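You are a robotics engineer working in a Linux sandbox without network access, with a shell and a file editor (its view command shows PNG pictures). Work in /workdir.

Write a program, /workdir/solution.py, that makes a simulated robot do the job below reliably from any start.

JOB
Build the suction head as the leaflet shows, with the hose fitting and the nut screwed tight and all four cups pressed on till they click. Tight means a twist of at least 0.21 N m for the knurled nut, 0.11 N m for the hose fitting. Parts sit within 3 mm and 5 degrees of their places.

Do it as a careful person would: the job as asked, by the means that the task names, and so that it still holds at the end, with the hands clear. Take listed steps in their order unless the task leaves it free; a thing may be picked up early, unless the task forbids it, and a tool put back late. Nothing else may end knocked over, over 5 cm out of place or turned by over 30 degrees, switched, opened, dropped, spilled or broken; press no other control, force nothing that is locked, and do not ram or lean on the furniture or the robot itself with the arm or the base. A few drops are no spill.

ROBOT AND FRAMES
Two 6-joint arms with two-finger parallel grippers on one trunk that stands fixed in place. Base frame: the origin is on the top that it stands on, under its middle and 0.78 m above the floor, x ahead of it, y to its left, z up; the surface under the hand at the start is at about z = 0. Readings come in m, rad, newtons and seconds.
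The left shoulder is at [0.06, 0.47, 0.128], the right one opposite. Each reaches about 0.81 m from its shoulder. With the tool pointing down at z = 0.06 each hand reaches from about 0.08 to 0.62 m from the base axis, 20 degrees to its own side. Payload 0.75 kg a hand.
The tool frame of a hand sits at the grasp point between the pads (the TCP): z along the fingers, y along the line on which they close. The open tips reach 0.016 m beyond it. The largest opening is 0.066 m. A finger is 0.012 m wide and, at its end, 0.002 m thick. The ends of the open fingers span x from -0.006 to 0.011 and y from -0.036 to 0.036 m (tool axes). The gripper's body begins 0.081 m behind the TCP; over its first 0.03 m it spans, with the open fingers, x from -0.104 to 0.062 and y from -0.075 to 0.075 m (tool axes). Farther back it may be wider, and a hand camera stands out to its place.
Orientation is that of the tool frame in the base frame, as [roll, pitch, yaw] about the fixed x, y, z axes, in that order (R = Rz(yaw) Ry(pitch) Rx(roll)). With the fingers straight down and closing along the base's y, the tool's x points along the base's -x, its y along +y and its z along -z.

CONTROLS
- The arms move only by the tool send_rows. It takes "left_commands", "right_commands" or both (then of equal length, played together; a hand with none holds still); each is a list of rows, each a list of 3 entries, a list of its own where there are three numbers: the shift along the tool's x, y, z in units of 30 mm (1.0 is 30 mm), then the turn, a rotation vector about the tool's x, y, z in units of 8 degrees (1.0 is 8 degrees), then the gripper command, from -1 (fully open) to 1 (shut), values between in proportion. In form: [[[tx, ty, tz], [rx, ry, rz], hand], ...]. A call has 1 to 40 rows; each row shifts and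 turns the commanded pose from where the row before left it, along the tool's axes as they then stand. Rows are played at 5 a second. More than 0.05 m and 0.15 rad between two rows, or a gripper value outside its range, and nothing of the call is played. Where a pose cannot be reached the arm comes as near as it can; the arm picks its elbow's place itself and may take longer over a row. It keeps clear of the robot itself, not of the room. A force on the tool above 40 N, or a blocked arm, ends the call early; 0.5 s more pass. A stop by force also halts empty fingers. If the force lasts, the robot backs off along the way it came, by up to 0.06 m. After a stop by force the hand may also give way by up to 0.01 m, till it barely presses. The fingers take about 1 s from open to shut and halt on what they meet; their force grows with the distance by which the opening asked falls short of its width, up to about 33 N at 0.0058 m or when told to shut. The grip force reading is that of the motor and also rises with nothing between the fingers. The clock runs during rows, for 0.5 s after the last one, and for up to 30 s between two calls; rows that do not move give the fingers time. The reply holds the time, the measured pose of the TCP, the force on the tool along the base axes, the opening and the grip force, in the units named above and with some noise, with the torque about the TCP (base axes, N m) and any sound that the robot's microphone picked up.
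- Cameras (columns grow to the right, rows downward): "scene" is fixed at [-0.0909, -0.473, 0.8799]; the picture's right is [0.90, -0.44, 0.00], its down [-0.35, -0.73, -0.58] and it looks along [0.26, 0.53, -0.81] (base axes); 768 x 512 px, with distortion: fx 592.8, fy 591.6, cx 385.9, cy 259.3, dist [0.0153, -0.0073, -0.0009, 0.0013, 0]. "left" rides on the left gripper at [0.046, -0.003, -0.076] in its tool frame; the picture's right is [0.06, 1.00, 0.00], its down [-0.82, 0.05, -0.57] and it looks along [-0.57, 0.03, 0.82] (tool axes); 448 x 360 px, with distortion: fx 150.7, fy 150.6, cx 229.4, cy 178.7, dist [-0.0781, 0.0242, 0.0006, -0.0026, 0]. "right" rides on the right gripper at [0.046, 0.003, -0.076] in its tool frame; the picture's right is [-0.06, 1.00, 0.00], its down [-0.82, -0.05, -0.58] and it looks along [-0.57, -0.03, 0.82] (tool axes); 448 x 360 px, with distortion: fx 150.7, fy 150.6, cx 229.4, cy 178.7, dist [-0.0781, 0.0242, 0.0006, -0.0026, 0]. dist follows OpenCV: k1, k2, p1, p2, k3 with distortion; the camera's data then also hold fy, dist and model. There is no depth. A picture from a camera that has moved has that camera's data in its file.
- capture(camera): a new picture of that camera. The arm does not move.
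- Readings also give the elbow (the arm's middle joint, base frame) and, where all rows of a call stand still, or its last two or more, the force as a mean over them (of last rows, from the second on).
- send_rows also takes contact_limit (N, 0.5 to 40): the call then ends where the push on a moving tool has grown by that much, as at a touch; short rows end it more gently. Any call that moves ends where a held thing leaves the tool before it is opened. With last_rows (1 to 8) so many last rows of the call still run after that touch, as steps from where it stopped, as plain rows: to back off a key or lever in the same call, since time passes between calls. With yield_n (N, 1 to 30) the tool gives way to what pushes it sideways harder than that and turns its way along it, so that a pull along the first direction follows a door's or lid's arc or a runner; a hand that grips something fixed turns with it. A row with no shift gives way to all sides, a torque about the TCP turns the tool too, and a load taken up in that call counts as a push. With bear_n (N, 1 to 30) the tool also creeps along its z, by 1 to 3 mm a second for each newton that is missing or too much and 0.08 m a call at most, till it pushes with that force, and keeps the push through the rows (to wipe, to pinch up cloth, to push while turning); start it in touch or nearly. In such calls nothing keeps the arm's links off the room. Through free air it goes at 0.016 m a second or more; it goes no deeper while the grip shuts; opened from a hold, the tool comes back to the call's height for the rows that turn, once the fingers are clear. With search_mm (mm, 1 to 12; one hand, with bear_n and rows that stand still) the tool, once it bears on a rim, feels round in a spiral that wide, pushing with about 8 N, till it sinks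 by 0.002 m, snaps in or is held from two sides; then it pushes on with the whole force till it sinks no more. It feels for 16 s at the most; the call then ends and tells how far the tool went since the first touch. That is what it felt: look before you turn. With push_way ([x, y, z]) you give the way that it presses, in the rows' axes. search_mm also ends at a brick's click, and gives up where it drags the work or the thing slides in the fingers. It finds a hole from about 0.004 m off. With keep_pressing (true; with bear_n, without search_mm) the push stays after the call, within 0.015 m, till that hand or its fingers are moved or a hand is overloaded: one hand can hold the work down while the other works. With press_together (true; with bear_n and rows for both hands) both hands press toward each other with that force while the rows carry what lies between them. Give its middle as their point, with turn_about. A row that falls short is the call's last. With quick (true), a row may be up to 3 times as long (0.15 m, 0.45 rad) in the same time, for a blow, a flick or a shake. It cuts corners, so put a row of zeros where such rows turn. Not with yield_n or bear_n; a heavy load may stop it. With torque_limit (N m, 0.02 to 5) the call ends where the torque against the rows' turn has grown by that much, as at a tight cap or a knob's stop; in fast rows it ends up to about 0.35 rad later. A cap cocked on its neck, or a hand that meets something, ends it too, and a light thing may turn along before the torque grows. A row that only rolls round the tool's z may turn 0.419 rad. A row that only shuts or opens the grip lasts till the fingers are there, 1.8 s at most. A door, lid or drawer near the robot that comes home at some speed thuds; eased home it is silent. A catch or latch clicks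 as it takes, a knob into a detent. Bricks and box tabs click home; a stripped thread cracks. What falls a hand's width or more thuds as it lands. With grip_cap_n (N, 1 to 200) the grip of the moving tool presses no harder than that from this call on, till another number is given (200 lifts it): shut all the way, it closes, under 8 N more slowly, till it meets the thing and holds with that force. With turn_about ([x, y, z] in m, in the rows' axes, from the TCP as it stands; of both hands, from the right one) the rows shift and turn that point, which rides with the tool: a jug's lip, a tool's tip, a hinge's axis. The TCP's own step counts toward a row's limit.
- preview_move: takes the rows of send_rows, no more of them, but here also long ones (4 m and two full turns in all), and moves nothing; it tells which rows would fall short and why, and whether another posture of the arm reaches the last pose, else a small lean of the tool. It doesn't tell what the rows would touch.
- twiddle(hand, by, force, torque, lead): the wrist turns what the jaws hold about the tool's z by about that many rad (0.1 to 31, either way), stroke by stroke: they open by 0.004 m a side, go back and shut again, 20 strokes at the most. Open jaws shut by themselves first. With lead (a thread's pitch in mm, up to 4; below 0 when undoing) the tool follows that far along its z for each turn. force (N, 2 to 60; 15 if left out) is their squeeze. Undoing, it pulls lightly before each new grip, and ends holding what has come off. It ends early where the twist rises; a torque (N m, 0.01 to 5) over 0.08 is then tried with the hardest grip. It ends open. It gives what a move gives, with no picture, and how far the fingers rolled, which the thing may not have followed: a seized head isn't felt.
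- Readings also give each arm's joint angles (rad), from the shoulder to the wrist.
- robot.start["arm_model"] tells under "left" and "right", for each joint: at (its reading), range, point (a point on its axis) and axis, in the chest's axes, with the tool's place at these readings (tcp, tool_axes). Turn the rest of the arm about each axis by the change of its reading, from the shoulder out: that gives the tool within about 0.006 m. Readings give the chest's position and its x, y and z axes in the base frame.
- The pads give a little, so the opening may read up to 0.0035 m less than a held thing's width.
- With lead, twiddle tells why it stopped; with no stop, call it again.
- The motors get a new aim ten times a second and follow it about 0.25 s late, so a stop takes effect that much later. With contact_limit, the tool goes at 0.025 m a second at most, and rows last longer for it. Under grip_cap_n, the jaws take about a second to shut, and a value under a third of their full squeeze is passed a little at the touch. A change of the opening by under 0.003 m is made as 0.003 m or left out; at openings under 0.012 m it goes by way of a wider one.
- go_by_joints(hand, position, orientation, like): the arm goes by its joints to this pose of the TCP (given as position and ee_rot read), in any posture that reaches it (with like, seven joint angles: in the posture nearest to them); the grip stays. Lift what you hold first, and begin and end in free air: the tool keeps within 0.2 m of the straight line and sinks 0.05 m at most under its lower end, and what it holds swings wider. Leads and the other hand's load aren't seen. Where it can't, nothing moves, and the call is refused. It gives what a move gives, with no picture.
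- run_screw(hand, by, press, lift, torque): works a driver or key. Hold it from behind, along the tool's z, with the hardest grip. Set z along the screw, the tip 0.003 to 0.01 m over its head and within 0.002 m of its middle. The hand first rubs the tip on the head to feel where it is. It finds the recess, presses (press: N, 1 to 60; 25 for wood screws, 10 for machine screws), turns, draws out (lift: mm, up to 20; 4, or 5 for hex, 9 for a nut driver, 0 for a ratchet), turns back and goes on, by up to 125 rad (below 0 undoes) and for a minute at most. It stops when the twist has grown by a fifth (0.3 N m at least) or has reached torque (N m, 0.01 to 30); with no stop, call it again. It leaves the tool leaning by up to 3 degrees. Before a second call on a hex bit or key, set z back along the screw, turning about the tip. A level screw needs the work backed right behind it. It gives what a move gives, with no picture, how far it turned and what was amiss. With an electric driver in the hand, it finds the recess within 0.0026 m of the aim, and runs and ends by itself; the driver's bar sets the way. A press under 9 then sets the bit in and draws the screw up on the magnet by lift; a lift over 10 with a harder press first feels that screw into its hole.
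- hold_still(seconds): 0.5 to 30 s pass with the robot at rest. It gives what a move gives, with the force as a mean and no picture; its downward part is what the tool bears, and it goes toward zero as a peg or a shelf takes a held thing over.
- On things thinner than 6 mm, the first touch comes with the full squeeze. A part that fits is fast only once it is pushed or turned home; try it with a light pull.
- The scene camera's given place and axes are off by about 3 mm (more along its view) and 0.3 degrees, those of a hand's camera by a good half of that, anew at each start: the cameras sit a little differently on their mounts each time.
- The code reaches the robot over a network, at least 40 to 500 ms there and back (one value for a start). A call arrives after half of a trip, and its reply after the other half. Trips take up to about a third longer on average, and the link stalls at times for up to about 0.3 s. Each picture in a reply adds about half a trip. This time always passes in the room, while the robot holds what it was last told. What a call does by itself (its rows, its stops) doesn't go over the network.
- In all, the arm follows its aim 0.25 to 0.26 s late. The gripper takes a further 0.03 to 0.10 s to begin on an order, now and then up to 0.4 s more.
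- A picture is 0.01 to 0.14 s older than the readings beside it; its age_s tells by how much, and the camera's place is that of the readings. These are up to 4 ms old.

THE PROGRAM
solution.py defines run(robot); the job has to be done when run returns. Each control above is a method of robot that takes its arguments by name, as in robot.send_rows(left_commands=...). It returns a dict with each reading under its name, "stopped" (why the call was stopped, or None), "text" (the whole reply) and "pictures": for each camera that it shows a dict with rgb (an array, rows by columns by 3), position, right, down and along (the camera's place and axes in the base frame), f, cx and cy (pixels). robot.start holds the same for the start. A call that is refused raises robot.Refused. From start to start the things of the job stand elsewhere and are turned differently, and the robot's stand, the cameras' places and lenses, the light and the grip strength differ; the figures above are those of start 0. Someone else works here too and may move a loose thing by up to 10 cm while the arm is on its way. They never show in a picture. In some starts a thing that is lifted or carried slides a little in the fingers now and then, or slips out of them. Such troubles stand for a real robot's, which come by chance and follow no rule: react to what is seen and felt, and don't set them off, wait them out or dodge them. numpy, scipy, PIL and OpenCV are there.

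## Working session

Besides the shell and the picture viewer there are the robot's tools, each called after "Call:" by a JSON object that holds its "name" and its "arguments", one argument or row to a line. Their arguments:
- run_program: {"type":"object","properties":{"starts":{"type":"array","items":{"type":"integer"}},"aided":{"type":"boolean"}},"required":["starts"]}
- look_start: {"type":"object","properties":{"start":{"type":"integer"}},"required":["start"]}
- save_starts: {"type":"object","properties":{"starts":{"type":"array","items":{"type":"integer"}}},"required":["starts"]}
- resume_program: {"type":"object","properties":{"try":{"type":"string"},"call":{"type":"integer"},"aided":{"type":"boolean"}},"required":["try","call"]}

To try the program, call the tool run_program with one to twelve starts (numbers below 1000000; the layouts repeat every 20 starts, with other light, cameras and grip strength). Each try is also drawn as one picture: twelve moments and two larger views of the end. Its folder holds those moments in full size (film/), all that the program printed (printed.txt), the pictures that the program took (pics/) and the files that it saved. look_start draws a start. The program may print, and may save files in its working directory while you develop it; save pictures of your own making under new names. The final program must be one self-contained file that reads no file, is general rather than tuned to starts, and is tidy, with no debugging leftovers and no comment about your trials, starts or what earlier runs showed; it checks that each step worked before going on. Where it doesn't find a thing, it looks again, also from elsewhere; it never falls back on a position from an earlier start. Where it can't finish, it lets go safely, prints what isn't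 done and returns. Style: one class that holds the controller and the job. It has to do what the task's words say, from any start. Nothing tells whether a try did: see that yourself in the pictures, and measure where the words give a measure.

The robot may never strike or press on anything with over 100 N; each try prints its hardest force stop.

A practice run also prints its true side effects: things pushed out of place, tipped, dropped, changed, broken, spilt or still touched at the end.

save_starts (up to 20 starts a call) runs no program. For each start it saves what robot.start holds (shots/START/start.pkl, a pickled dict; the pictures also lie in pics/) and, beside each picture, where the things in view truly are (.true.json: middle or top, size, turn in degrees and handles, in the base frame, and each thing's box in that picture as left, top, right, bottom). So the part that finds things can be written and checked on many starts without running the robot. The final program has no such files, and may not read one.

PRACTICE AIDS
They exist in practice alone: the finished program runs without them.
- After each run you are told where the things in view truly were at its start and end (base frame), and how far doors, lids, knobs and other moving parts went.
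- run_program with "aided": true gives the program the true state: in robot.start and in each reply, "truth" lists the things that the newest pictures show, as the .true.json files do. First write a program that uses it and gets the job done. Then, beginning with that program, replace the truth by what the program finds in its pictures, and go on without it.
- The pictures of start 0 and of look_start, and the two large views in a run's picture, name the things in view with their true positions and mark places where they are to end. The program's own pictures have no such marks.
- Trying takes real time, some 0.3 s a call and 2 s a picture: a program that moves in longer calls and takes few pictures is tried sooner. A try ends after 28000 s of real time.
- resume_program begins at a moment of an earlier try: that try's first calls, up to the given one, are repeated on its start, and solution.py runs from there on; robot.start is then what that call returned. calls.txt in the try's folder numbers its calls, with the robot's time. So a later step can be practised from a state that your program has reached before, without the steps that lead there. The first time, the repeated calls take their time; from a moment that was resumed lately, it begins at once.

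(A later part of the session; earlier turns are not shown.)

```bash
cd /workdir && tail -48 src/a_head.py; head -80 src/b_core.py
```

```text
# ---------------------------------------------------------------- arm kinematics

def forward(arm, q):
    """Tool pose, joint axes and points on them, for joint angles (also for many at once)."""
    R1 = turns(2, q[..., 0])
    R3 = R1 @ turns(1, q[..., 1] + q[..., 2])
    R4 = R3 @ turns(2, q[..., 3])
    R = R4 @ turns(1, q[..., 4]) @ turns(2, q[..., 5])
    elbow = arm.shoulder + (R1 @ turns(1, q[..., 1] + arm.bend))[..., 2] * arm.lengths[0]
    wrist = elbow + R3[..., 2] * arm.lengths[1]
    T = np.zeros(q.shape[:-1] + (4, 4))
    T[..., :3, :3], T[..., :3, 3], T[..., 3, 3] = R, wrist + R[..., 2] * arm.lengths[2], 1
    axes = np.stack([R1[..., 2], R1[..., 1], R1[..., 1], R3[..., 2], R4[..., 1], R[..., 2]], -2)
    shoulder = arm.shoulder + 0 * elbow
    return T, axes, np.stack([shoulder, shoulder, elbow, wrist, wrist, wrist], -2)


def inverse(arm, T):
    """Joint angles with the elbow up and the wrist bent down; not a number where out of reach."""
    upper, fore, hand = arm.lengths
    w = T[..., :3, 3] - hand * T[..., :3, 2] - arm.shoulder
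    span = np.where(norm(w) < upper + fore, norm(w), np.nan)
    q1 = np.arctan2(w[..., 1], w[..., 0])
    lean = np.arctan2(norm(w[..., :2]), w[..., 2])
    q2 = lean - np.arccos(np.clip((upper ** 2 + span ** 2 - fore ** 2) / (2 * upper * span), -1, 1)) - arm.bend
    q23 = lean + np.arccos(np.clip((fore ** 2 + span ** 2 - upper ** 2) / (2 * fore * span), -1, 1))
    R = np.swapaxes(turns(2, q1) @ turns(1, q23), -1, -2) @ T[..., :3, :3]
    return np.stack([q1, q2, q23 - q2, np.arctan2(R[..., 1, 2], R[..., 0, 2]), np.arccos(np.clip(R[..., 2, 2], -1, 1)),
                     np.arctan2(R[..., 2, 1], -R[..., 2, 0])], -1)


def gravity(arm, q):
    """Rough torques of the arm's own weight about its joints."""
    T, axes, points = forward(arm, q)
    masses = ((1, 0.8, 0.35 * points[1] + 0.65 * points[2]), (2, 0.32, 0.67 * points[2] + 0.33 * points[3]),
              (3, 0.41, 0.17 * points[2] + 0.83 * points[3]), (5, 0.77, apply(T, np.array([-10, 0, -100]) * MM)))
    torque = np.zeros(6)
    for last, mass, centre in masses:
        lever = centre - points[:last + 1]
        torque[:last + 1] += 9.81 * mass * (axes[:last + 1, 1] * lever[:, 0] - axes[:last + 1, 0] * lever[:, 1])
    return torque


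def joint_errors(arm, q):
    """The matrix that takes an arm's error terms (offsets, sag, slack) to errors of its joints."""
    torque = gravity(arm, q)
    return np.hstack([np.eye(6), np.diag(torque)[:, 1:5], np.diag(np.tanh(torque / 0.03))[:, 3:]])


# Colours, from the logarithms of red to green, of brightness and of blue to green, each beside the board's wood.
LIKENESS = dict(
    board=lambda red, light, blue: ramp(light, -0.5, -0.25) * ramp(abs(blue), 0.09, 0.04),
    block=lambda red, light, blue: ramp(light, -0.45, -0.1) * ramp(blue, 0.05, 0.15) * ramp(abs(red + 0.1), 0.4, 0.25),
    gasket=lambda red, light, blue: ramp(red, 0.25, 0.6) * ramp(blue, -0.55, -0.35),
    plate=lambda red, light, blue: ramp(red, -0.2, -0.45) * ramp(blue, 0.35, 0.52),
    stem=lambda red, light, blue: ramp(blue - 0.15 * light, -0.12, -0.6) * ramp(red + 0.2 * blue, 0.15, 0.05),
    cup=lambda red, light, blue: ramp(red, -0.25, -0.7) * ramp(blue, 0.5, 0.35),
    nut=lambda red, light, blue: ramp(light - cv2.blur(light, (61, 61)), -0.3, -0.7) * ramp(abs(red + 0.1), 0.45, 0.3),
    fitting=lambda red, light, blue: ramp(red + 0.2 * blue + 0.05 * light, 0.1, 0.3))
WOOD, WOOD_ON_TABLE = np.float32([0.1, -0.55, -0.2]), np.float32([0.065, 0.55, -0.09])
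ARM_ERRORS = np.r_[0.012, 0.015, 0.02, 0.035, 0.035, 0.035, 0.003, 0.005, 0.015, 0.015, 0.003, 0.003, 0.003]
ARM_DRIFT = spread(0.15, 0.6)
DESCENT = np.r_[0, 0, 0, -4 * MM * EZ]
SOFTNESS = np.array([0, 2.7, 1.75, 0, 0, 0]) * 1e-3
FRICTION, STRAIGHT_WRIST, RESERVE = 3.5, 0.3, np.array([0, 0, 0, 0.2, 0, 0.3])
# Where the left hand looks from in a survey: x, y, z, and yaw and tilt in degrees. The right hand mirrors it.
SURVEY = ((0.19, 0.26, 0.17, 0, 0), (0.30, 0.24, 0.17, -15, 10), (0.26, 0.06, 0.16, -35, 10),
          (0.19, 0.05, 0.15, -10, -5), (0.24, 0.17, 0.12, -90, 15))
PAD, FINGERTIP = np.array([3, 0, 12]) * MM, np.array([5, 0, 18.3]) * MM
NO_TILT, SLIGHT_TILTS = np.zeros(1), np.arange(-20, 21, 5) * DEG
TILTS, ALL_TILTS = np.arange(-60, 61, 5) * DEG, np.arange(-180, 180, 10) * DEG
NOWHERE = pose(p=-EZ)
# The planes that bound the work area; the first is the table's top.
FENCE = np.array([[0, 0, 1, 0], [-1, 0, 0, 0.71], [0, -1, 0, 0.63], [0, 1, 0, 0.63], [-0.56, -0.83, 0, 0.8],
                  [-0.56, 0.83, 0, 0.8]])


def handling(height, gaps, opening, squeeze, seat=0, entry=0, slack=3.5, start=0, pitch=0, twist=0, weight=0):
    """How a kind of thing is held and mounted (mm, N, N m).

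    Its seat is a height on the block. It meets the block at entry above that, its thread catches at start, and it may
    be let go at slack above where it comes to rest.
    """
    return Record(height=height * MM, gaps=np.array(gaps) * MM, opening=opening * MM, squeeze=squeeze, seat=seat * MM,
                  entry=entry * MM, slack=slack * MM, start=start * MM, pitch=pitch * MM, twist=twist, weight=weight)


KINDS = dict(
    block=handling(-22, (51, 59), 66, 200, weight=6),
    fitting=handling(17, (18, 27), 40, 200, -7.5, 7.5, 2, start=4.5, pitch=1.5, twist=0.19),
    gasket=handling(-2, (42, 49), 56, 14, 0, 29),
    stem=handling(33, (6, 12), 28, 200, -13, 16, 8),
    plate=handling(-1, (40, 47), 54, 200, 8, 35),
    nut=handling(12, (25, 32), 44, 200, 16, 13, 3, start=7, pitch=1.25, twist=0.32),
    cup=handling(16, (14, 32), 44, 15, 34, 9, 4.5))
AROUND = np.vstack([np.zeros(3), np.eye(3), -np.eye(3)]) * 15 * MM


def tint(image, sigma=0.6):
    logs = np.log(blur(image, sigma) + 0.03)
    return logs - logs[..., 1:2] * np.float32([1, 0, 1])


def likeness(image, wood, kind):
    """For each pixel, from 0 to 1, how much its colour is that of a kind of thing."""
    return LIKENESS[kind](*np.moveaxis(tint(image) - wood, 2, 0)).astype(np.float32)


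class SuctionHeadJob:
    """The controller and the job. A step that fails raises RuntimeError and is tried again."""

    def __init__(self, robot):
        self.robot = robot
        self.x, self.P = np.zeros(0), np.zeros((0, 0))
        self.things = []
        self.arms = [self.make_arm(name) for name in ('left', 'right')]
        self.scene = self.make_camera('scene', None, np.eye(4), spread(0.35, 3.5))
        self.add('trunk', None, np.eye(4))
        for arm in self.arms:
            self.add('foot', None, pose(p=arm.shoulder * [1, 1, 0]))
        self.sounds, self.target, self.bad_poses = [], NOWHERE, []
        self.board_top = BOARD[2][1] * MM
        self.slabs = [self.add(kind, None, NOWHERE, np.zeros(6)) for kind in ('board', 'block', 'gasket', 'plate')]
        self.board, self.block, self.gasket, self.plate = self.slabs
        self.backdrop = self.add('backdrop', self.board, np.eye(4))
        self.parts = [self.add(kind, None, NOWHERE) for kind in ['fitting', 'nut'] + 4 * ['stem', 'cup']]
        self.fitting, self.nut = self.parts[:2]
```

```bash
cd /workdir && cat src/d_move.py src/e_look.py
```

```text
    # ------------------------------------------------------------ moving

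    def reading_for(self, arm, T):
        """The pose that the arm reads when its tool truly is at T."""
        goal = T
        for _ in range(3):
            q = inverse(arm, goal)
            if np.isnan(q).any():
                raise RuntimeError(f'a pose is out of reach of the {arm.name} arm')
            goal = moved(goal, step_to(T, self.true_tool(arm, q, goal)))
        return goal

    @staticmethod
    def load(arm):
        return 0 if arm.held is None else arm.held.how.weight

    def command_for(self, arm, q, push=0.0):
        """The pose to command for the soft arm to come to rest at joint angles, pushing down with a force."""
        T, axes, points = forward(arm, q)
        torque = gravity(arm, q) + (push - self.load(arm)) * np.cross(axes, T[:3, 3] - points) @ EZ
        return forward(arm, q - SOFTNESS * torque)[0]

    def sync(self, arm):
        """Sets the commanded pose to where the arm is, after a call that left it unknown."""
        T = self.command_for(arm, arm.q)
        self.read(self.robot.go_by_joints(hand=arm.name, position=T[:3, 3].tolist(),
                                          orientation=Rotation.from_matrix(T[:3, :3]).as_euler('xyz').tolist(),
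                                          like=np.insert(arm.q * arm.signs, 2, 0).tolist()))
        arm.command, arm.synced = T, True

    @staticmethod
    def rebase(arm):
        arm.command, arm.synced = arm.base, False

    def send(self, arm, commands, **options):
        """Plays commanded poses as rows. Gives the last reply."""
        rows = []
        for goal in commands:
            step = step_to(goal, arm.command)
            rolls = norm(np.cross(step[:3], arm.command[:3, 2])) < 1e-8
            parts = 1 + int(max(norm(step[:3]) / (0.415 if rolls else 0.145), norm(step[3:]) / 0.048))
            for _ in range(parts):
                R = arm.command[:3, :3]
                shift, turn = step[3:] @ R / parts / 0.03, step[:3] @ R / parts / (8 * DEG)
                rows.append([shift.tolist(), turn.round(7).tolist(), float(np.clip(1 - 2 * arm.asked / OPEN, -1, 1))])
                arm.command = moved(arm.command, step / parts)
        for first in range(0, len(rows), 40):
            reply = self.read(self.robot.send_rows(**{arm.name + '_commands': rows[first:first + 40]}, **options))
            reply['cut'] = bool(reply['stopped']) or any('out of reach' in key for key in reply)
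            if reply['cut'] or 'bear_n' in options:
                self.rebase(arm)
                break
        if arm.held is not None and arm.gap < arm.held.how.gaps[0] - 2 * MM:
            thing, arm.held = arm.held, None
            self.lose(thing)
            raise RuntimeError(f'the {thing.kind} slipped out of the fingers')
        return reply

    def nudge(self, arm, step, rows=5, **options):
        """Turns and shifts the commanded pose evenly, along the base's axes."""
        start = arm.command
        return self.send(arm, [moved(start, step * min(k / rows, 1)) for k in range(1, rows + 2)], **options)

    def glide(self, arm, T, rows=5, **options):
        """Moves the tool straight to a true pose."""
        q = inverse(arm, self.reading_for(arm, T))
        return self.nudge(arm, step_to(moved(self.command_for(arm, q), arm.offset), arm.command), rows, **options)

    def push(self, arm, force, rows=5):
        """Pushes down with about that force on what the tool touches."""
        return self.nudge(arm, step_to(moved(self.command_for(arm, arm.q, force), arm.offset), arm.command), rows)

    def roll(self, arm, turn, pace, sink=0.0, **options):
        """Turns the tool about its own axis, by pace radians a row, after a step along that axis."""
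        angles = np.linspace(0, turn, 2 + int(abs(turn) / pace))
        return self.send(arm, [arm.command @ pose(rot(EZ * a), EZ * sink) for a in angles], **options)

    def approach(self, arm, goal, heights):
        """Comes down to heights (mm) over the pose that goal() gives; each stage makes up for the last one's error."""
        for height in heights:
            T = shifted(goal(), EZ * height * MM)
            reply = self.glide(arm, T)
            if reply['cut'] or reply[arm.name + '_force'][2] > 6 + FRICTION / norm((T[:3, 3] - arm.shoulder)[:2]):
                raise RuntimeError(f'the {arm.name} hand met something')
            self.correct(arm, step_to(T, self.where(arm)))
        self.note('   approach', arm.name, height, step_to(T, self.where(arm))[3:] * 1000)

    @staticmethod
    def correct(arm, error):
        arm.offset = np.clip(arm.offset + 0.6 * error, -spread(2, 16), spread(2, 16))

    def ease(self, arm):
        """Takes back most of the command's lead, so that the hand doesn't creep on."""
        arm.offset = 0.4 * arm.offset
        self.push(arm, 0, 1)

    def shake(self, arm, T, force, radius):
        """Circles round a true pose while pushing down; that frees the joints and finds a hole."""
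        centre = moved(self.command_for(arm, inverse(arm, self.reading_for(arm, T)), force), arm.offset)
        radii = radius * np.minimum(np.sin(np.linspace(0, np.pi, 20)) * 3, 1)
        self.send(arm, [shifted(centre, r * rot(EZ * k * 0.75)[0]) for k, r in enumerate(radii)])

    def rise(self, arm, height):
        return self.nudge(arm, np.r_[0, 0, 0, EZ * (height + (8 + 3 * self.load(arm)) * MM)], 5 + self.load(arm))

    def obstacles(self, ignore):
        held = [arm.held for arm in self.arms if arm.held is not None]
        return [thing for thing in self.things if thing not in (*ignore, *held) and thing.parent not in held]

    def clearance(self, poses, points, ignore=(), radii=0.0):
        """For each pose, how far the points that ride on it stay from the work area's bounds and from all things."""
        world = apply(poses, points)
        result = ((world @ FENCE[:, :3].T + FENCE[:, 3]).min(-1) - radii).min(-1)
        for thing in self.obstacles(ignore):
            back = inv(self.where(thing))
            near = distance(thing.shape, apply(back, poses[:, :3, 3]), 0) < norm(points).max() + 0.06
            if near.any():
                gaps = distance(thing.shape, apply(back, world[near]), 0.02 + np.max(radii)) - radii
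                result[near] = np.minimum(result[near], gaps.min(-1))
        return result

    def hand_clearance(self, poses, gap, ignore=()):
        """The clearance of the hand's points from the things, and of the things' corners from the gripper's body."""
        points = hand_points(gap)
        wrist = np.outer([-165, -200], EZ) * MM
        radii = np.r_[np.where(points[:, 2] < -0.08, 3 * MM, 0), 0.04, 0.04]
        corners = np.vstack([apply(self.where(thing), thing.shape.skin) for thing in self.obstacles(ignore)])
        corners = apply(np.linalg.inv(poses), corners[corners[:, 2] > 0.02])
        return np.minimum(self.clearance(poses, np.vstack([points, wrist]), ignore, radii),
                          distance(WRIST, corners).min(-1) - 2 * MM)

    @staticmethod
    def comfort(arm, poses):
        """Joint angles of poses, and how far inside the arm's range they are, in radians."""
        q = inverse(arm, poses)
        margins = np.concatenate([q - arm.limits[:, 0] - RESERVE, arm.limits[:, 1] - RESERVE - q,
                                  q[..., 4:5] - STRAIGHT_WRIST, q[..., 2:3] - arm.bend - 0.3], -1)
        return q, np.nan_to_num(margins.min(-1), nan=-1)

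    def doubt(self, poses):
        """How near tool poses are to those at which something went wrong."""
        return sum(np.exp(-(norm(poses[..., :3, 3] - T[:3, 3]) / 0.06) ** 2
                          - ((poses[..., :3, :3] - T[:3, :3]) ** 2).sum((-1, -2)) / 0.6) for T in self.bad_poses)

    def route(self, arm, goal, offsets):
        """Joint angles on a way to a read pose: straight out by an offset, on by the joints, and straight in."""
        pace = 0.5 if self.load(arm) else arm.pace
        out, back = (inverse(arm, np.array([shifted(T, offset * k)
                                            for k in np.linspace(0, 1, 2 + int(norm(offset) / 0.022 / pace))]))
                     for T, offset in zip((arm.base, goal), offsets))
        ends = np.vstack([out[1:], back])
        if not ((ends > arm.limits[:, 0]) & (ends < arm.limits[:, 1])).all():
            return None
        fine = np.linspace(out[-1], back[-1], 200)
        poses = forward(arm, fine)[0]
        turn = norm(np.diff(poses[:, :3, :3], axis=0).reshape(-1, 9)) / np.sqrt(2)
        rows = np.r_[0, np.cumsum(np.maximum(norm(np.diff(poses[:, :3, 3], axis=0)) / 0.04, turn / 0.13))] / pace
        middle = fine[np.searchsorted(rows, np.linspace(0, rows[-1], int(rows[-1]) + 2)[1:-1])]
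        path = np.vstack([arm.q, out[1:], middle, back[::-1]])
        path = path[np.r_[abs(np.diff(path, axis=0)).max(1) > 1e-6, True]]
        return path if abs(np.diff(path, axis=0)).max(initial=0) < 1.5 else None

    def spare_room(self, arm, path):
        """By how much the hand and its load keep more room on a way than they need; less will do near its ends.

        Stretching the elbow under a heavy load counts against a way: its friction then reads as a large force.
        """
        dense = np.vstack([np.linspace(a, b, 3, endpoint=False) for a, b in zip(path, path[1:])] + [path[-1:]])
        poses = forward(arm, dense)[0] @ inv(arm.base) @ self.where(arm)
        room, points = self.hand_clearance(poses, max(arm.gap, arm.asked)), np.zeros((1, 3))
        if arm.held is not None:
            points = apply(self.between(arm, arm.held), arm.held.shape.skin)
            room = np.minimum(room, self.clearance(poses, points))
        track = apply(poses, points)
        from_ends = np.minimum(*(norm(track - end).max(1) for end in track[[0, -1]]))
        needed = np.minimum((18 + 3 * self.load(arm)) * MM, min(room[0], room[-1]) - 3 * MM + 0.3 * from_ends)
        stretch = max(0, min(path[0, 2] - 0.1, path[-1, 2] - 0.1, 1.1) - path[:, 2].min())
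        return (room - needed).min() - 5 * MM * self.load(arm) * stretch

    def best_route(self, arm, goal):
        """A way over what stands between the hand and a read pose; failing that, one of many ways round it."""
        ends = np.array([arm.base[:3, 3], goal[:3, 3]])
        over = [np.maximum(height - ends[:, 2:], 0) * EZ + inward * unit((arm.shoulder - ends) * [1, 0.5, 0])
                for height, inward in ((0, 0), (0.08, 0), (0.12, 0), (0.16, 0.04), (0.2, 0.1), (0.24, 0.18))]
        around = np.random.default_rng(len(self.bad_poses)).uniform([-0.05, -0.1, 0], [0.15, 0.1, 0.14], (80, 2, 3))
        best = -0.01, None
        for k, offsets in enumerate(over + list(around)):
            path = self.route(arm, goal, offsets)
            spare = -1 if path is None else self.spare_room(arm, path)
            if spare > best[0]:
                best = spare, path
            if best[0] >= (0 if k < len(over) - 1 else -4 * MM):
                break
        if best[1] is None:
            raise RuntimeError(f'no free way for the {arm.name} arm')
        self.note('route', k, best[0] * 1000) if k > 4 else None
        return best[1]

    def travel(self, arm, T):
        """Moves through free air to a true pose. Under a heavy load the joints' friction may stop it on the way."""
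        self.target = T
        for _ in range(5 if self.load(arm) else 1):
            if not arm.synced:
                self.sync(arm)
            path = self.best_route(arm, self.reading_for(arm, T))
            arm.offset, arm.parked = DESCENT, False
            if not self.send(arm, [self.command_for(arm, q) for q in [*path[1:], path[-1]]])['cut']:
                return
        arm.pace = 0.4
        raise RuntimeError(f'the {arm.name} arm was stopped on its way')

    def park(self, arm):
        if not arm.parked:
            self.travel(arm, pose(rot(-np.sign(arm.shoulder[1]) * 0.3 * EZ) @ DOWN, arm.shoulder + [0.2, 0, 0.11]))
            arm.parked = True

    def make_way(self, arm):
        self.park(self.arms[arm is self.arms[0]])

    def set_jaws(self, arm, gap, **options):
        """Opens or shuts the fingers while the arm stands still. Gives the opening that they reach."""
        arm.asked = gap
        self.send(arm, [arm.command] * 2, **options)
        return arm.gap

    # ------------------------------------------------------------ looking

    def observe(self, camera):
        """Takes a picture and fits the large things to it, leaving out those that it doesn't show in their places."""
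        view, arm = self.snap(camera), camera.parent
        if arm is not None and arm.held is None and camera.checks < 3:
            before = self.x.copy(), self.P
            (_, share), = self.fit(Record(**{**vars(view), 'clear': view.free, 'maps': {}}), [arm.fingers])
            if share > 0.7:
                camera.checks += 1
            else:
                self.x, self.P = before
        things = [thing for thing in self.slabs if not thing.lost]
        view.scores = dict.fromkeys(self.slabs, (0, 0.0))
        while things:
            before = self.x.copy(), self.P
            scores = self.fit(view, things)
            view.scores.update(zip(things, scores))
            misfit = [(0.55 - share) * min(count, 60) for count, share in scores]
            if max(misfit) <= 0:
                break
            self.x, self.P = before
            things.pop(np.argmax(misfit))
        view.eye = self.between(self.board, camera)
        self.take_white(view)
        view.maps = {}
        self.note('   seen', *[f'{t.kind} {count}:{share:.2f}' for t, (count, share) in view.scores.items()])
        return view

    def check(self, arm, *things):
        """Takes a picture, and fails where it shows that one of the things is not where it should be."""
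        view = self.observe(arm.camera)
        for thing in things:
            if thing in self.parts:
                size, share, _ = self.shown([view], thing, spread(1, 1.2))
                there = size < 60 or share > 0.15
            else:
                there = self.confirm(view, thing)
            if not there:
                if thing.seat is not None and not thing.fast:
                    thing.aim, thing.seat = thing.seat, None
                raise RuntimeError(f'the {thing.kind} is not where it was')

    def shown(self, views, part, sigma):
        """The length of a part's edges in pictures, the share of them that is seen, and the pose that fits."""
        patches = self.patches(views, part.kind, self.colour_spot(part), [part])
        _, share, T = self.match(patches, part.shape, self.where(part), sigma, (1.5, 1, 0, 0))
        size = sum(self.evidence(patch, part.shape, T, T[None], 0)[1] for patch in patches)
        self.note('   shows', part.kind, round(size), round(share, 2), step_to(T, self.where(part))[3:] * 1000)
        return size, share, T

    def confirm(self, view, thing):
        """Whether a picture allows that a large thing is at its place, or near it."""
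        def pooled(scores):
            counts, shares = np.transpose(scores)
            return counts.sum(), counts @ shares / max(counts.sum(), 1)

        group = [slab for slab in self.slabs if slab is thing or slab.parent is thing is self.block]
        count, share = pooled([view.scores[slab] for slab in group])
        if count < 40 or share > 0.5:
            return True
        before = self.x.copy(), self.P.copy()
        self.loosen(thing, spread(3, [6, 6, 3]) if thing.parent in self.arms else spread([0.5, 0.5, 3], [6, 6, 0.5]))
        count, share = pooled(self.fit(view, group))
        self.note('   refit', thing.kind, count, share)
        if share < 0.65:
            self.x, self.P = before
        return share >= 0.65 or thing is self.board

    def viewpoint(self, arm, point, side, ignore):
        """The best tool pose for a close look at a point; side sets the camera off to one side."""
        yaw, tilt, span = (a.ravel() for a in np.meshgrid(np.arange(-180, 180, 15) * DEG, np.arange(-10, 41, 10) * DEG,
                                                           [0.125, 0.15, 0.18, 0.23]))
        poses = np.tile(np.eye(4), (len(yaw), 1, 1))
        R = poses[:, :3, :3] = turns(2, yaw) @ DOWN @ turns(1, -tilt)
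        eyes = point - span[:, None] * (R @ unit(np.array([-0.1, side, 1])))
        poses[:, :3, 3] = eyes - R @ arm.camera.base[:3, 3]
        q, comfort = self.comfort(arm, poses)
        merit = np.minimum(comfort, 0.25) - 4 * span - 0.3 * abs(tilt) - 0.15 * abs(q - arm.q).max(1)
        merit -= self.doubt(poses)
        for thing in self.things:
            if thing not in ignore:
                back = inv(self.where(thing))
                merit -= 0.5 * hides(thing.shape, apply(back, point), apply(back, eyes), 3 * MM)
        for k in np.argsort(-np.where(comfort > 0.1, merit, -9))[:150]:
            if comfort[k] > 0.1 and self.hand_clearance(poses[k:k + 1], OPEN)[0] > 0.015:
                return poses[k]
        raise RuntimeError('a place cannot be looked at')

    def nearest_arm(self, thing):
        return min(self.arms, key=lambda arm: norm(arm.shoulder - self.where(thing)[:3, 3]))

    def close_looks(self, arm, point, ignore):
        views = []
        self.make_way(arm)
        arm.asked = OPEN
        for side in (-0.35, 0.35):
            self.travel(arm, self.viewpoint(arm, point, side, ignore))
            views.append(self.observe(arm.camera))
        return views

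    def survey(self, attempt):
        """Pictures of the whole work area from all cameras; each attempt takes them from other places."""
        for arm in self.arms:
            arm.asked = OPEN
            self.park(arm)
        for thing in self.slabs:
            thing.guess = 0.3, None
        views = [self.seek_slabs(self.scene)]
        middle = 0 if self.board.lost else self.where(self.board)[1, 3]
        for arm in self.arms:
            side = np.sign(arm.shoulder[1])
            for x, y, z, yaw, tilt in SURVEY:
                T = pose(rot(EZ * side * (yaw - 30 * (attempt % 3)) * DEG) @ DOWN @ rot(-EY * tilt * DEG),
                         [x, side * (y + 0.05 * (attempt % 2)) + middle, z + 0.015 * (attempt % 3)])
                if self.comfort(arm, T)[1] > 0.06 and self.hand_clearance(T[None], OPEN)[0] > 0.01:
                    self.travel(arm, T)
                    views.append(self.seek_slabs(arm.camera))
            self.park(arm)
        for thing in self.slabs:
            if thing.lost and thing.guess[1] is not None:
                self.put(thing, self.board, thing.guess[1], spread(2, 4))
        return views

    def seek_slabs(self, camera):
        """Takes a picture and searches it for the large things that are lost."""
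        view = self.observe(camera)
        for thing, height, sigma in ((self.board, 6, spread([0.05, 0.05, 1], [6, 6, 0.1])),
                                     (self.gasket, 17, spread([0.1, 0.1, 2], [6, 6, 0.2])),
                                     (self.plate, 22, spread([0.1, 0.1, 2], [6, 6, 0.2])),
                                     (self.block, 37, spread([3, 3, 2], [6, 6, 3]))):
            if thing.lost and (thing is self.board or not self.board.lost):
                if thing.misses and thing in (self.gasket, self.plate):
                    top = thing.shape.high[2] / MM
                    self.find_slab(view, thing, {6 + top: [0], 14 + top: [0, -45, 45], 30 + top: [0]},
                                   spread([5, 5, 3], 6))
                else:
                    self.find_slab(view, thing, {height: [0]}, sigma)
                if thing is not self.board:
                    self.loosen(thing, spread(0.3, 1.0))
        view.eye, view.maps = self.between(self.board, camera), {}
        return view

    def search(self, views, kind):
        """Looks in pictures for the lost parts of a kind; places where they proved not to be come last."""
        def trust(point):
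            return 0.45 ** sum(norm(point - T[:3, 3]) < 0.03 for part in lost for T in part.misses)

        lost = [part for part in self.parts if part.kind == kind and part.lost]
        spots = self.spots(views, lost) if lost else []
        spots.sort(key=lambda spot: -spot[1] * trust(spot[0]))
        found = []
        for point, strength in spots[:8 if kind == 'nut' else len(lost) + 3]:
            _, share, T = self.fit_part(views, kind, point, lost)
            self.note('spot', kind, point * 1000, round(strength, 2), round(_), round(share, 2), round(angle(T[:3, 2], EZ) / DEG))
            if share * strength ** 0.3 > (0.06 if kind == 'fitting' else 0.1):
                found.append((share * strength ** 0.5 * trust(point), T))
        for _, T in sorted(found, key=MERIT, reverse=True):
            taken = [part for part in self.parts if not part.lost
                     and distance(part.shape, apply(inv(self.where(part)) @ T, SHAPES[kind].skin)).min() < -2 * MM]
            if lost and not taken:
                part = lost.pop()
                part.parent, part.base, part.lost = self.board, inv(self.where(self.board)) @ T, False

    def colour_spot(self, part):
        return apply(self.where(part), part.shape.coloured.middle)

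    def inspect(self, thing):
        """Takes two close looks at a loose thing and corrects its pose. Tells whether it is there."""
        arm = self.nearest_arm(thing)
        if thing in self.slabs:
            self.loosen(thing, spread([0.3, 0.3, 1], [2, 2, 0.3]))
            views = self.close_looks(arm, self.where(thing)[:3, 3], [thing])
            view = views[-1]
            return (self.confirm(view, thing) and max(view.scores[thing][0] for view in views) > 30
                    and self.colour_share(view, thing, likeness(view.image, view.wood, thing.kind)) > 0.2)
        spot = self.colour_spot(thing)
        views = self.close_looks(arm, spot, [thing])
        fits = [self.fit_part(views, thing.kind, spot, [thing], self.where(thing))]
        if fits[0][1] < 0.4:
            near = [point for point, _ in self.spots(views, [thing]) if norm((point - spot)[:2]) < 0.04]
            fits += [self.fit_part(views, thing.kind, point, [thing]) for point in near[:2]]
        _, share, T = max(fits, key=MERIT)
        self.note('   fits', [(round(f[0]), round(float(f[1]), 2)) for f in fits]) if len(fits) > 1 else None
        self.note('inspect', thing.kind, round(max(fits, key=MERIT)[0]), round(share, 2), T[:3, 3] * 1000, step_to(T, self.where(thing))[3:] * 1000, round(angle(T[:3, 2], EZ) / DEG))
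        thing.base = inv(self.where(thing.parent)) @ T
        return share > (0.28 if thing is self.nut else 0.21)

    def locate(self, thing):
        """Makes sure of where a loose thing is; if it is not there, searches for it from more and more places."""
        for attempt in range(11):
            if not thing.lost:
                try:
                    if self.inspect(thing):
                        return
                except RuntimeError:
                    self.lose(thing, missed=True)
                    raise
                self.lose(thing, missed=True)
            if attempt % 2 == 0:
                views = self.survey(attempt // 2)
            if thing in self.parts:
                self.search(views, thing.kind)
        raise RuntimeError(f'the {thing.kind} was not found')

    def note(self, *words):
        pass
```

```bash
cd /workdir && cat src/f_plan.py
```

```text
    # ------------------------------------------------------------ planning grasps

    def grips(self, thing, tilts):
        """Tool poses in a thing's frame: rows by tilt against its axis (and by shift), columns by turn about it."""
        if thing in self.parts:
            poses = pointing(tilts, np.arange(0, 360, 10) * DEG) @ pose(p=-PAD if len(tilts) > 1 else -PAD * EZ)
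            return shifted(poses, thing.how.height * EZ)
        poses = pointing(tilts, [0, np.pi]) @ pose(p=-PAD)
        poses[..., 2, 3] = thing.how.height - (poses[..., 2, :3] @ hand_points(0).T).min(-1)
        return np.vstack([shifted(poses, thing.shape.middle * EX + (np.outer([x, -x], EX) + z * EZ) * MM)
                          for x, z in [(0, 0), (-25, 0), (25, 0)] + [(0, 12)] * (thing is self.block)])

    def rate(self, arm, poses, gap, ignore, lift=0.0):
        """The merit of tool poses for taking or leaving a thing; below -5 where they can't be used."""
        flat = poses.reshape(-1, 4, 4)
        q, comfort = self.comfort(arm, flat)
        comfort = np.minimum(comfort, self.comfort(arm, shifted(flat, 0.05 * EZ))[1])
        merit = np.full(len(flat), -9.0)
        good = np.flatnonzero((comfort > 0.06) & (flat[:, 2, 2] < -0.4))
        if len(good):
            good = good[self.hand_clearance(shifted(flat[good], lift * EZ), gap, ignore) > 0.3 * MM]
        if len(good):
            room = np.min([self.hand_clearance(shifted(flat[good], z * EZ), gap, ignore)
                           for z in (0.006, 0.024, 0.045)], 0)
            merit[good] = (np.minimum(room, 0.008) / 0.008 + 2 * np.minimum(comfort[good], 0.3) - 9 * (room < 1.5 * MM)
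                           - 0.8 * (1 + flat[good, 2, 2]) - 0.04 * abs(q[good, 5]) - 0.05 * abs(q[good, 3])
                           - 1.5 * np.tanh(0.7 * self.doubt(flat[good])))
        return merit.reshape(poses.shape[:-2])

    def rate_grips(self, arm, thing, poses):
        return self.rate(arm, poses, thing.how.opening, [thing], (5 if thing in self.slabs else 1.5) * MM)

    def plan(self, thing, goals, tilts):
        """The best way to take a thing and to set it at one of the goals with the same grip.

        All things but the block may arrive turned about their own axis, as far as their shape allows.
        """
        grips, best = self.grips(thing, tilts), None
        cost = abs(tilts) * (0 if tilts is ALL_TILTS else 0.5)
        if thing in self.slabs:
            cost = np.add.outer([0, 1, 1, 2], 4 * cost).ravel()
        for arm in self.arms:
            take = self.rate_grips(arm, thing, self.where(thing) @ grips)
            if thing is self.fitting:
                take -= 0.3 * (np.arange(36) % 6 != 3)
            rows = np.flatnonzero(take.max(1) > -5)
            for goal in goals if len(rows) else ():
                leave = self.rate_grips(arm, thing, goal @ grips[rows])
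                merit = (take[rows] - cost[rows, None])[:, :, None] + leave[:, None]
                if thing is self.block:
                    merit -= 9 * (1 - np.eye(2))
                k, first, last = np.unravel_index(merit.argmax(), merit.shape)
                if merit.max() > (best.merit if best else -4):
                    grip = grips[rows[k], first]
                    best = Record(merit=merit.max(), arm=arm, grip=grip, goal=goal @ grips[rows[k], last] @ inv(grip))
        return best

    def plan_if(self, supposed, T, thing, goals, tilts):
        """The plan that there would be if something lay at another pose."""
        base, supposed.base = supposed.base, inv(self.where(supposed.parent)) @ T
        if supposed.slot is not None:
            supposed.base = moved(supposed.base, -self.x[supposed.slot])
        way = self.plan(thing, goals, tilts)
        supposed.base = base
        return way

    def gap_between(self, part, form, T):
        """How far a part is from a shape at a pose."""
        return distance(form, apply(inv(T) @ self.where(part), part.shape.skin), 0.1).min()

    def loose_parts(self):
        return [part for part in self.parts if not part.lost and part.seat is None]

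    def upright(self, part):
        return angle(self.where(part)[:3, 2], EZ) < 8 * DEG

    def free_spots(self, part, near, avoid):
        """Upright poses on the board with room round them, those near a point first; avoid is a shape and its pose."""
        xs, ys = np.meshgrid(np.arange(-0.105, 0.11, 0.015), np.arange(-0.3, 0.31, 0.015))
        poses = self.where(self.board) @ np.array([pose(p=[x, y, self.board_top]) for x, y in zip(xs.flat, ys.flat)])
        points = np.vstack([ring(0, 0, z, r, 12)[:, :3] for z, r in ((7, 14), (7, 28), (18, 28))])
        poses = poses[self.clearance(poses, points, [part]) > 5 * MM]
        if avoid:
            poses = poses[distance(avoid[0], apply(inv(avoid[1]), poses[:, :3, 3]), 0.1) > 0.07]
        chosen = []
        for T in poses[np.argsort(norm(poses[:, :3, 3] - near))]:
            if all(norm(T[:3, 3] - other[:3, 3]) > 0.04 for other in chosen):
                chosen.append(T)
        return chosen[:16]

    def plan_touch(self, thing, tilts, offset=np.zeros(3)):
        """The best way to set the shut fingertips on a thing's top and to move them on by an offset."""
        T = self.where(thing)
        plumb = apply(T, thing.shape.middle) + np.outer(np.arange(0, 0.04, 0.25 * MM), EZ)
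        top = plumb[np.argmax(distance(thing.shape, apply(inv(T), plumb)) > 0)]
        poses = shifted(pointing(tilts, np.arange(0, 360, 30) * DEG) @ pose(p=-FINGERTIP), top).reshape(-1, 4, 4)
        ends = np.array([poses, shifted(poses, offset)])
        merits = np.array([self.rate(arm, ends, 0, [thing], 2 * MM).min(0) for arm in self.arms])
        side, k = np.unravel_index(merits.argmax(), merits.shape)
        return Record(arm=self.arms[side], grip=inv(T) @ poses[k]) if merits.max() > -5 else None

    def roll_range(self, arm, part):
        """The lowest and highest angle of the last joint to which the open hand can roll without touching anything."""
        angles = np.arange(-2.7, 2.71, 0.1)
        poses = np.array([shifted(self.where(arm), -EZ * 2 * MM) @ pose(rot(EZ * (a - arm.q[5]))) for a in angles])
        blocked = angles[self.hand_clearance(poses, part.how.opening, [part, self.block, self.plate]) < 5 * MM]
        return max(blocked[blocked < arm.q[5]] + 0.1, default=-2.7), min(blocked[blocked > arm.q[5]] - 0.1, default=2.7)

    # ------------------------------------------------------------ taking and leaving

    def reach_round(self, arm, thing, grip):
        """Brings the open fingers down round a thing, making sure on the way that it is still there."""
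        def goal():
            return self.where(thing) @ grip

        self.make_way(arm)
        arm.asked = thing.how.opening
        self.travel(arm, shifted(goal(), EZ * 0.04))
        self.check(arm, thing)
        self.approach(arm, goal, (24, 14))
        self.check(arm, thing)
        self.approach(arm, goal, (7, 3, 0))
        self.ease(arm)

    def touch(self, arm, thing, grip):
        """Brings the shut fingertips down on a thing."""
        def goal():
            return self.where(thing) @ grip

        self.make_way(arm)
        arm.asked = 30 * MM
        self.travel(arm, shifted(goal(), EZ * 0.03))
        self.check(arm, self.block, thing)
        arm.asked = 0
        self.approach(arm, goal, (18, 10, 5, 2))
        self.glide(arm, shifted(goal(), -EZ * 3 * MM))

    def shut(self, arm, thing):
        gap = self.set_jaws(arm, 0, grip_cap_n=thing.how.squeeze)
        self.note('   shut', gap * 1000)
        if not thing.how.gaps[0] < gap < thing.how.gaps[1]:
            if thing in self.loose_parts():
                self.lose(thing, missed=True)
            raise RuntimeError(f'the {thing.kind} is not in the fingers')

    def take(self, arm, thing, grip):
        """Grips a thing and lifts it. The thin gasket is taken a little deeper at each new attempt."""
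        self.reach_round(arm, thing, shifted(grip, -EZ * MM * min(thing.attempts, 2) * (thing is self.gasket)))
        thing.attempts += 1
        self.shut(arm, thing)
        thing.home = self.where(thing)
        self.hand_over(thing, arm)
        arm.held, T = thing, thing.base
        centre = apply(T, thing.how.height * EZ)
        turn = swing(T[:3, 1], T[:3, 1] * EY) if thing in self.slabs else swing(T[:3, 2], T[:3, 2] * [1, 0, 1])
        thing.base = pose(turn, centre * [1, 0, 1]) @ shifted(T, -centre)
        self.note('take', thing.kind, 'gap', arm.gap, 'centred by', centre[1] * 1000)
        self.view_load(arm)
        self.rise(arm, 0.04)

    def view_load(self, arm, *others):
        """Checks other things and, with a large thing in the hand, looks how it lies in the fingers."""
        large = [arm.held] if arm.held in self.slabs else []
        for thing in large:
            self.loosen(thing, spread([0.3, 1.5, 0.3], [1.5, 0.2, 1.5]))
        self.check(arm, *large, *others)
        self.note('   load', arm.held.kind, self.between(arm, arm.held)[:3, 3] * 1000, self.between(arm, arm.held)[:2, 2] / DEG) if large else None

    def line_up(self, arm, base, seat, entry):
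        """Brings the held thing to just above a pose in another thing's frame. Gives what yields the tool's goal."""
        def goal():
            return self.where(base) @ seat @ inv(self.between(arm, arm.held))

        over = shifted(goal(), EZ * (entry + 0.022))
        if arm.held in self.slabs and base is self.block:
            side = self.where(base)[:3, 1] * np.sign(self.where(base)[:3, 1] @ (arm.shoulder - over[:3, 3]))
            self.travel(arm, shifted(over, 0.045 * side))
            self.view_load(arm, base, *[stem for stem in self.stems if stem.seat is not None])
        self.travel(arm, over)
        self.view_load(arm, base)
        self.approach(arm, goal, entry / MM + np.array([14, 8]))
        self.view_load(arm, base)
        self.approach(arm, goal, entry / MM + np.array([4.5, 2]))
        self.note('line up', arm.held.kind)
        return goal

    def sink(self, arm, goal, depth, entry):
        """Lowers the held thing to a height over its goal, shaking it where it sticks. Gives the way that is left."""
        def height():
            return (self.where(arm) - goal())[2, 3]

        stuck = 0
        while height() > depth + MM and stuck < (4 if height() > depth + 3.5 * MM else 1):
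            before = height()
            if not stuck:
                self.glide(arm, shifted(goal(), EZ * max(before - 6 * MM, depth - 2 * MM)))
            if before - height() < 2 * MM and height() > depth + MM:
                radius = (3 + stuck * (1.4 if height() > entry - 3 * MM else 0.4)) * MM
                self.shake(arm, shifted(goal(), EZ * height()), min(3 + 2 * stuck, 7), radius)
                error = step_to(shifted(goal(), EZ * min(before, height())), self.where(arm))
                self.correct(arm, error if height() > entry - 3 * MM else error * np.r_[0, 0, 0, EZ])
                self.note('shake', stuck, 'from', before * 1000, 'to', height() * 1000, self.between(self.block, arm.held)[:3, 3] * 1000)
            stuck = 0 if before - height() > 1.5 * MM else stuck + 1
        self.note('sunk', arm.held.kind, height() * 1000, depth * 1000)
        return height() - depth

    def release(self, arm, parent):
        thing = arm.held
        self.ease(arm)
        self.hand_over(thing, parent)
        arm.held = None
        self.set_jaws(arm, thing.how.opening)
        self.rise(arm, 0.04)

    def set_down(self, arm, T):
        """Sets the held thing down on the board."""
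        goal = self.line_up(arm, self.board, inv(self.where(self.board)) @ T, 0)
        self.glide(arm, shifted(goal(), -EZ * 2 * MM))
        thing = arm.held
        self.release(arm, self.board)
        if thing in self.slabs:
            self.put(thing, self.board, inv(self.where(self.board)) @ T, spread([0.2, 0.2, 1.5], [3, 3, 1.5]))

    def move(self, thing, goals, tilts):
        """Takes a thing to the first of some places on the board that it can be taken to. Tells whether it could."""
        for first in range(0, len(goals), 4):
            way = self.plan(thing, goals[first:first + 4], tilts)
            if way:
                self.note('move', thing.kind, way.arm.name, way.merit, angle(way.grip[:3, 2], -EZ) / DEG, way.goal[:3, 3] * 1000)
                self.take(way.arm, thing, way.grip)
                self.set_down(way.arm, way.goal)
                return True
        return False

    def handy_places(self, part, avoid):
        """Poses near the arms: on its side where the part can be stood up from there, and then upside down."""
        spots = [T for arm in self.arms
                 for T in self.free_spots(part, arm.shoulder * [1, 0.5, 0] + 0.26 * EX, avoid)[:2]]
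        rated = []
        for spot in spots:
            for yaw, tilt in [(yaw, 90) for yaw in range(0, 360, 45)] + [(0, 180)] * (180 in part.shape.rests):
                T = spot @ pose(rot(EZ * yaw * DEG) @ rot(EY * tilt * DEG)) @ pose(p=-part.shape.middle)
                T = self.dropped(part.shape, T, [part])
                way = self.plan_if(part, T, part, [spot], TILTS[::3])
                if way or tilt == 180:
                    rated.append(((way.merit if way else -9) - norm(T[:3, 3] - self.where(part)[:3, 3]), T))
        return [T for _, T in sorted(rated, key=MERIT, reverse=True)]

    def stand_up(self, part, near, avoid=None):
        """Stands a part up near a point, or puts it where that is easier. Tells whether it could."""
        return (self.move(part, self.free_spots(part, near, avoid), TILTS)
                or self.move(part, self.handy_places(part, avoid), ALL_TILTS))

    def slides(self, thing, tilts):
        """Level offsets by which a thing can slide freely to where it can be taken, the best first."""
        T, ways = self.where(thing), turns(2, np.arange(0, 360, 15) * DEG)[..., 0]
        offsets = ways[:, None] * np.arange(5, 95, 5)[:, None] * MM
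        track = shifted(np.tile(T, (offsets.size // 3, 1, 1)), offsets.reshape(-1, 3) + 2.5 * MM * EZ)
        touching = min(self.clearance(shifted(T, 2.5 * MM * EZ)[None], thing.shape.skin, [thing])[0] - 0.3 * MM, 0)
        free = self.clearance(track, thing.shape.skin, [thing]).reshape(len(ways), -1) > touching
        offsets = offsets[np.logical_and.accumulate(free, 1)]
        if thing in self.parts:
            offsets = offsets[norm(offsets) > 0.018][::5]
        level = pose(swing(T[:3, 2], EZ) @ T[:3, :3], T[:3, 3]) if thing in self.slabs else T
        grips = level @ self.grips(thing, tilts)
        grips = grips[grips[..., 2, 2] < -0.9]
        if not len(offsets) * len(grips):
            return []
        poses = shifted(np.tile(grips, (len(offsets), 1, 1, 1)), offsets[:, None])
        merit = np.max([self.rate_grips(arm, thing, poses).max(1) for arm in self.arms], 0) - 10 * norm(offsets)
        return [offsets[k] for k in np.argsort(-merit) if merit[k] > -5]

    def make_room(self, thing, goals, tilts):
        """Takes away a part that keeps the hand from a thing, or draws the thing aside. Tells whether it could."""
        T = self.where(thing)
        near = [part for part in self.loose_parts()
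                if part is not thing and self.gap_between(part, thing.shape, T) < 0.05]
        return (any(self.plan_if(part, NOWHERE, thing, goals, tilts) and self.clear_away(part, thing.shape, T)
                    for part in near)
                or thing is not self.block and any(self.drag(thing, offset) for offset in self.slides(thing, tilts))
                or any(self.clear_away(part, thing.shape, T) for part in near))

    def clear_away(self, part, form, T):
        """Takes a part away from a shape at a pose. Tells whether it could."""
        self.locate(part)
        return self.stand_up(part, self.where(part)[:3, 3], (form, T))

    def drag(self, thing, offset):
        """Draws a thing along what it lies on, with the shut fingertips on its top. Tells whether it could."""
        way = self.plan_touch(thing, SLIGHT_TILTS[::2], offset)
        if way:
            self.note('drag', thing.kind, way.arm.name, offset * 1000)
            self.touch(way.arm, thing, way.grip)
            self.push(way.arm, 10 if thing is self.plate else 3)
            self.nudge(way.arm, np.r_[0, 0, 0, offset + 4 * MM * unit(offset)], 12)
            self.rise(way.arm, 0.04)
            follows = 1 if thing in self.slabs else 0.6
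            thing.base = shifted(thing.base, follows * offset @ self.where(thing.parent)[:3, :3])
            if thing in self.slabs:
                self.loosen(thing, spread([1, 1, 5], [6, 6, 1]))
        return bool(way)
```

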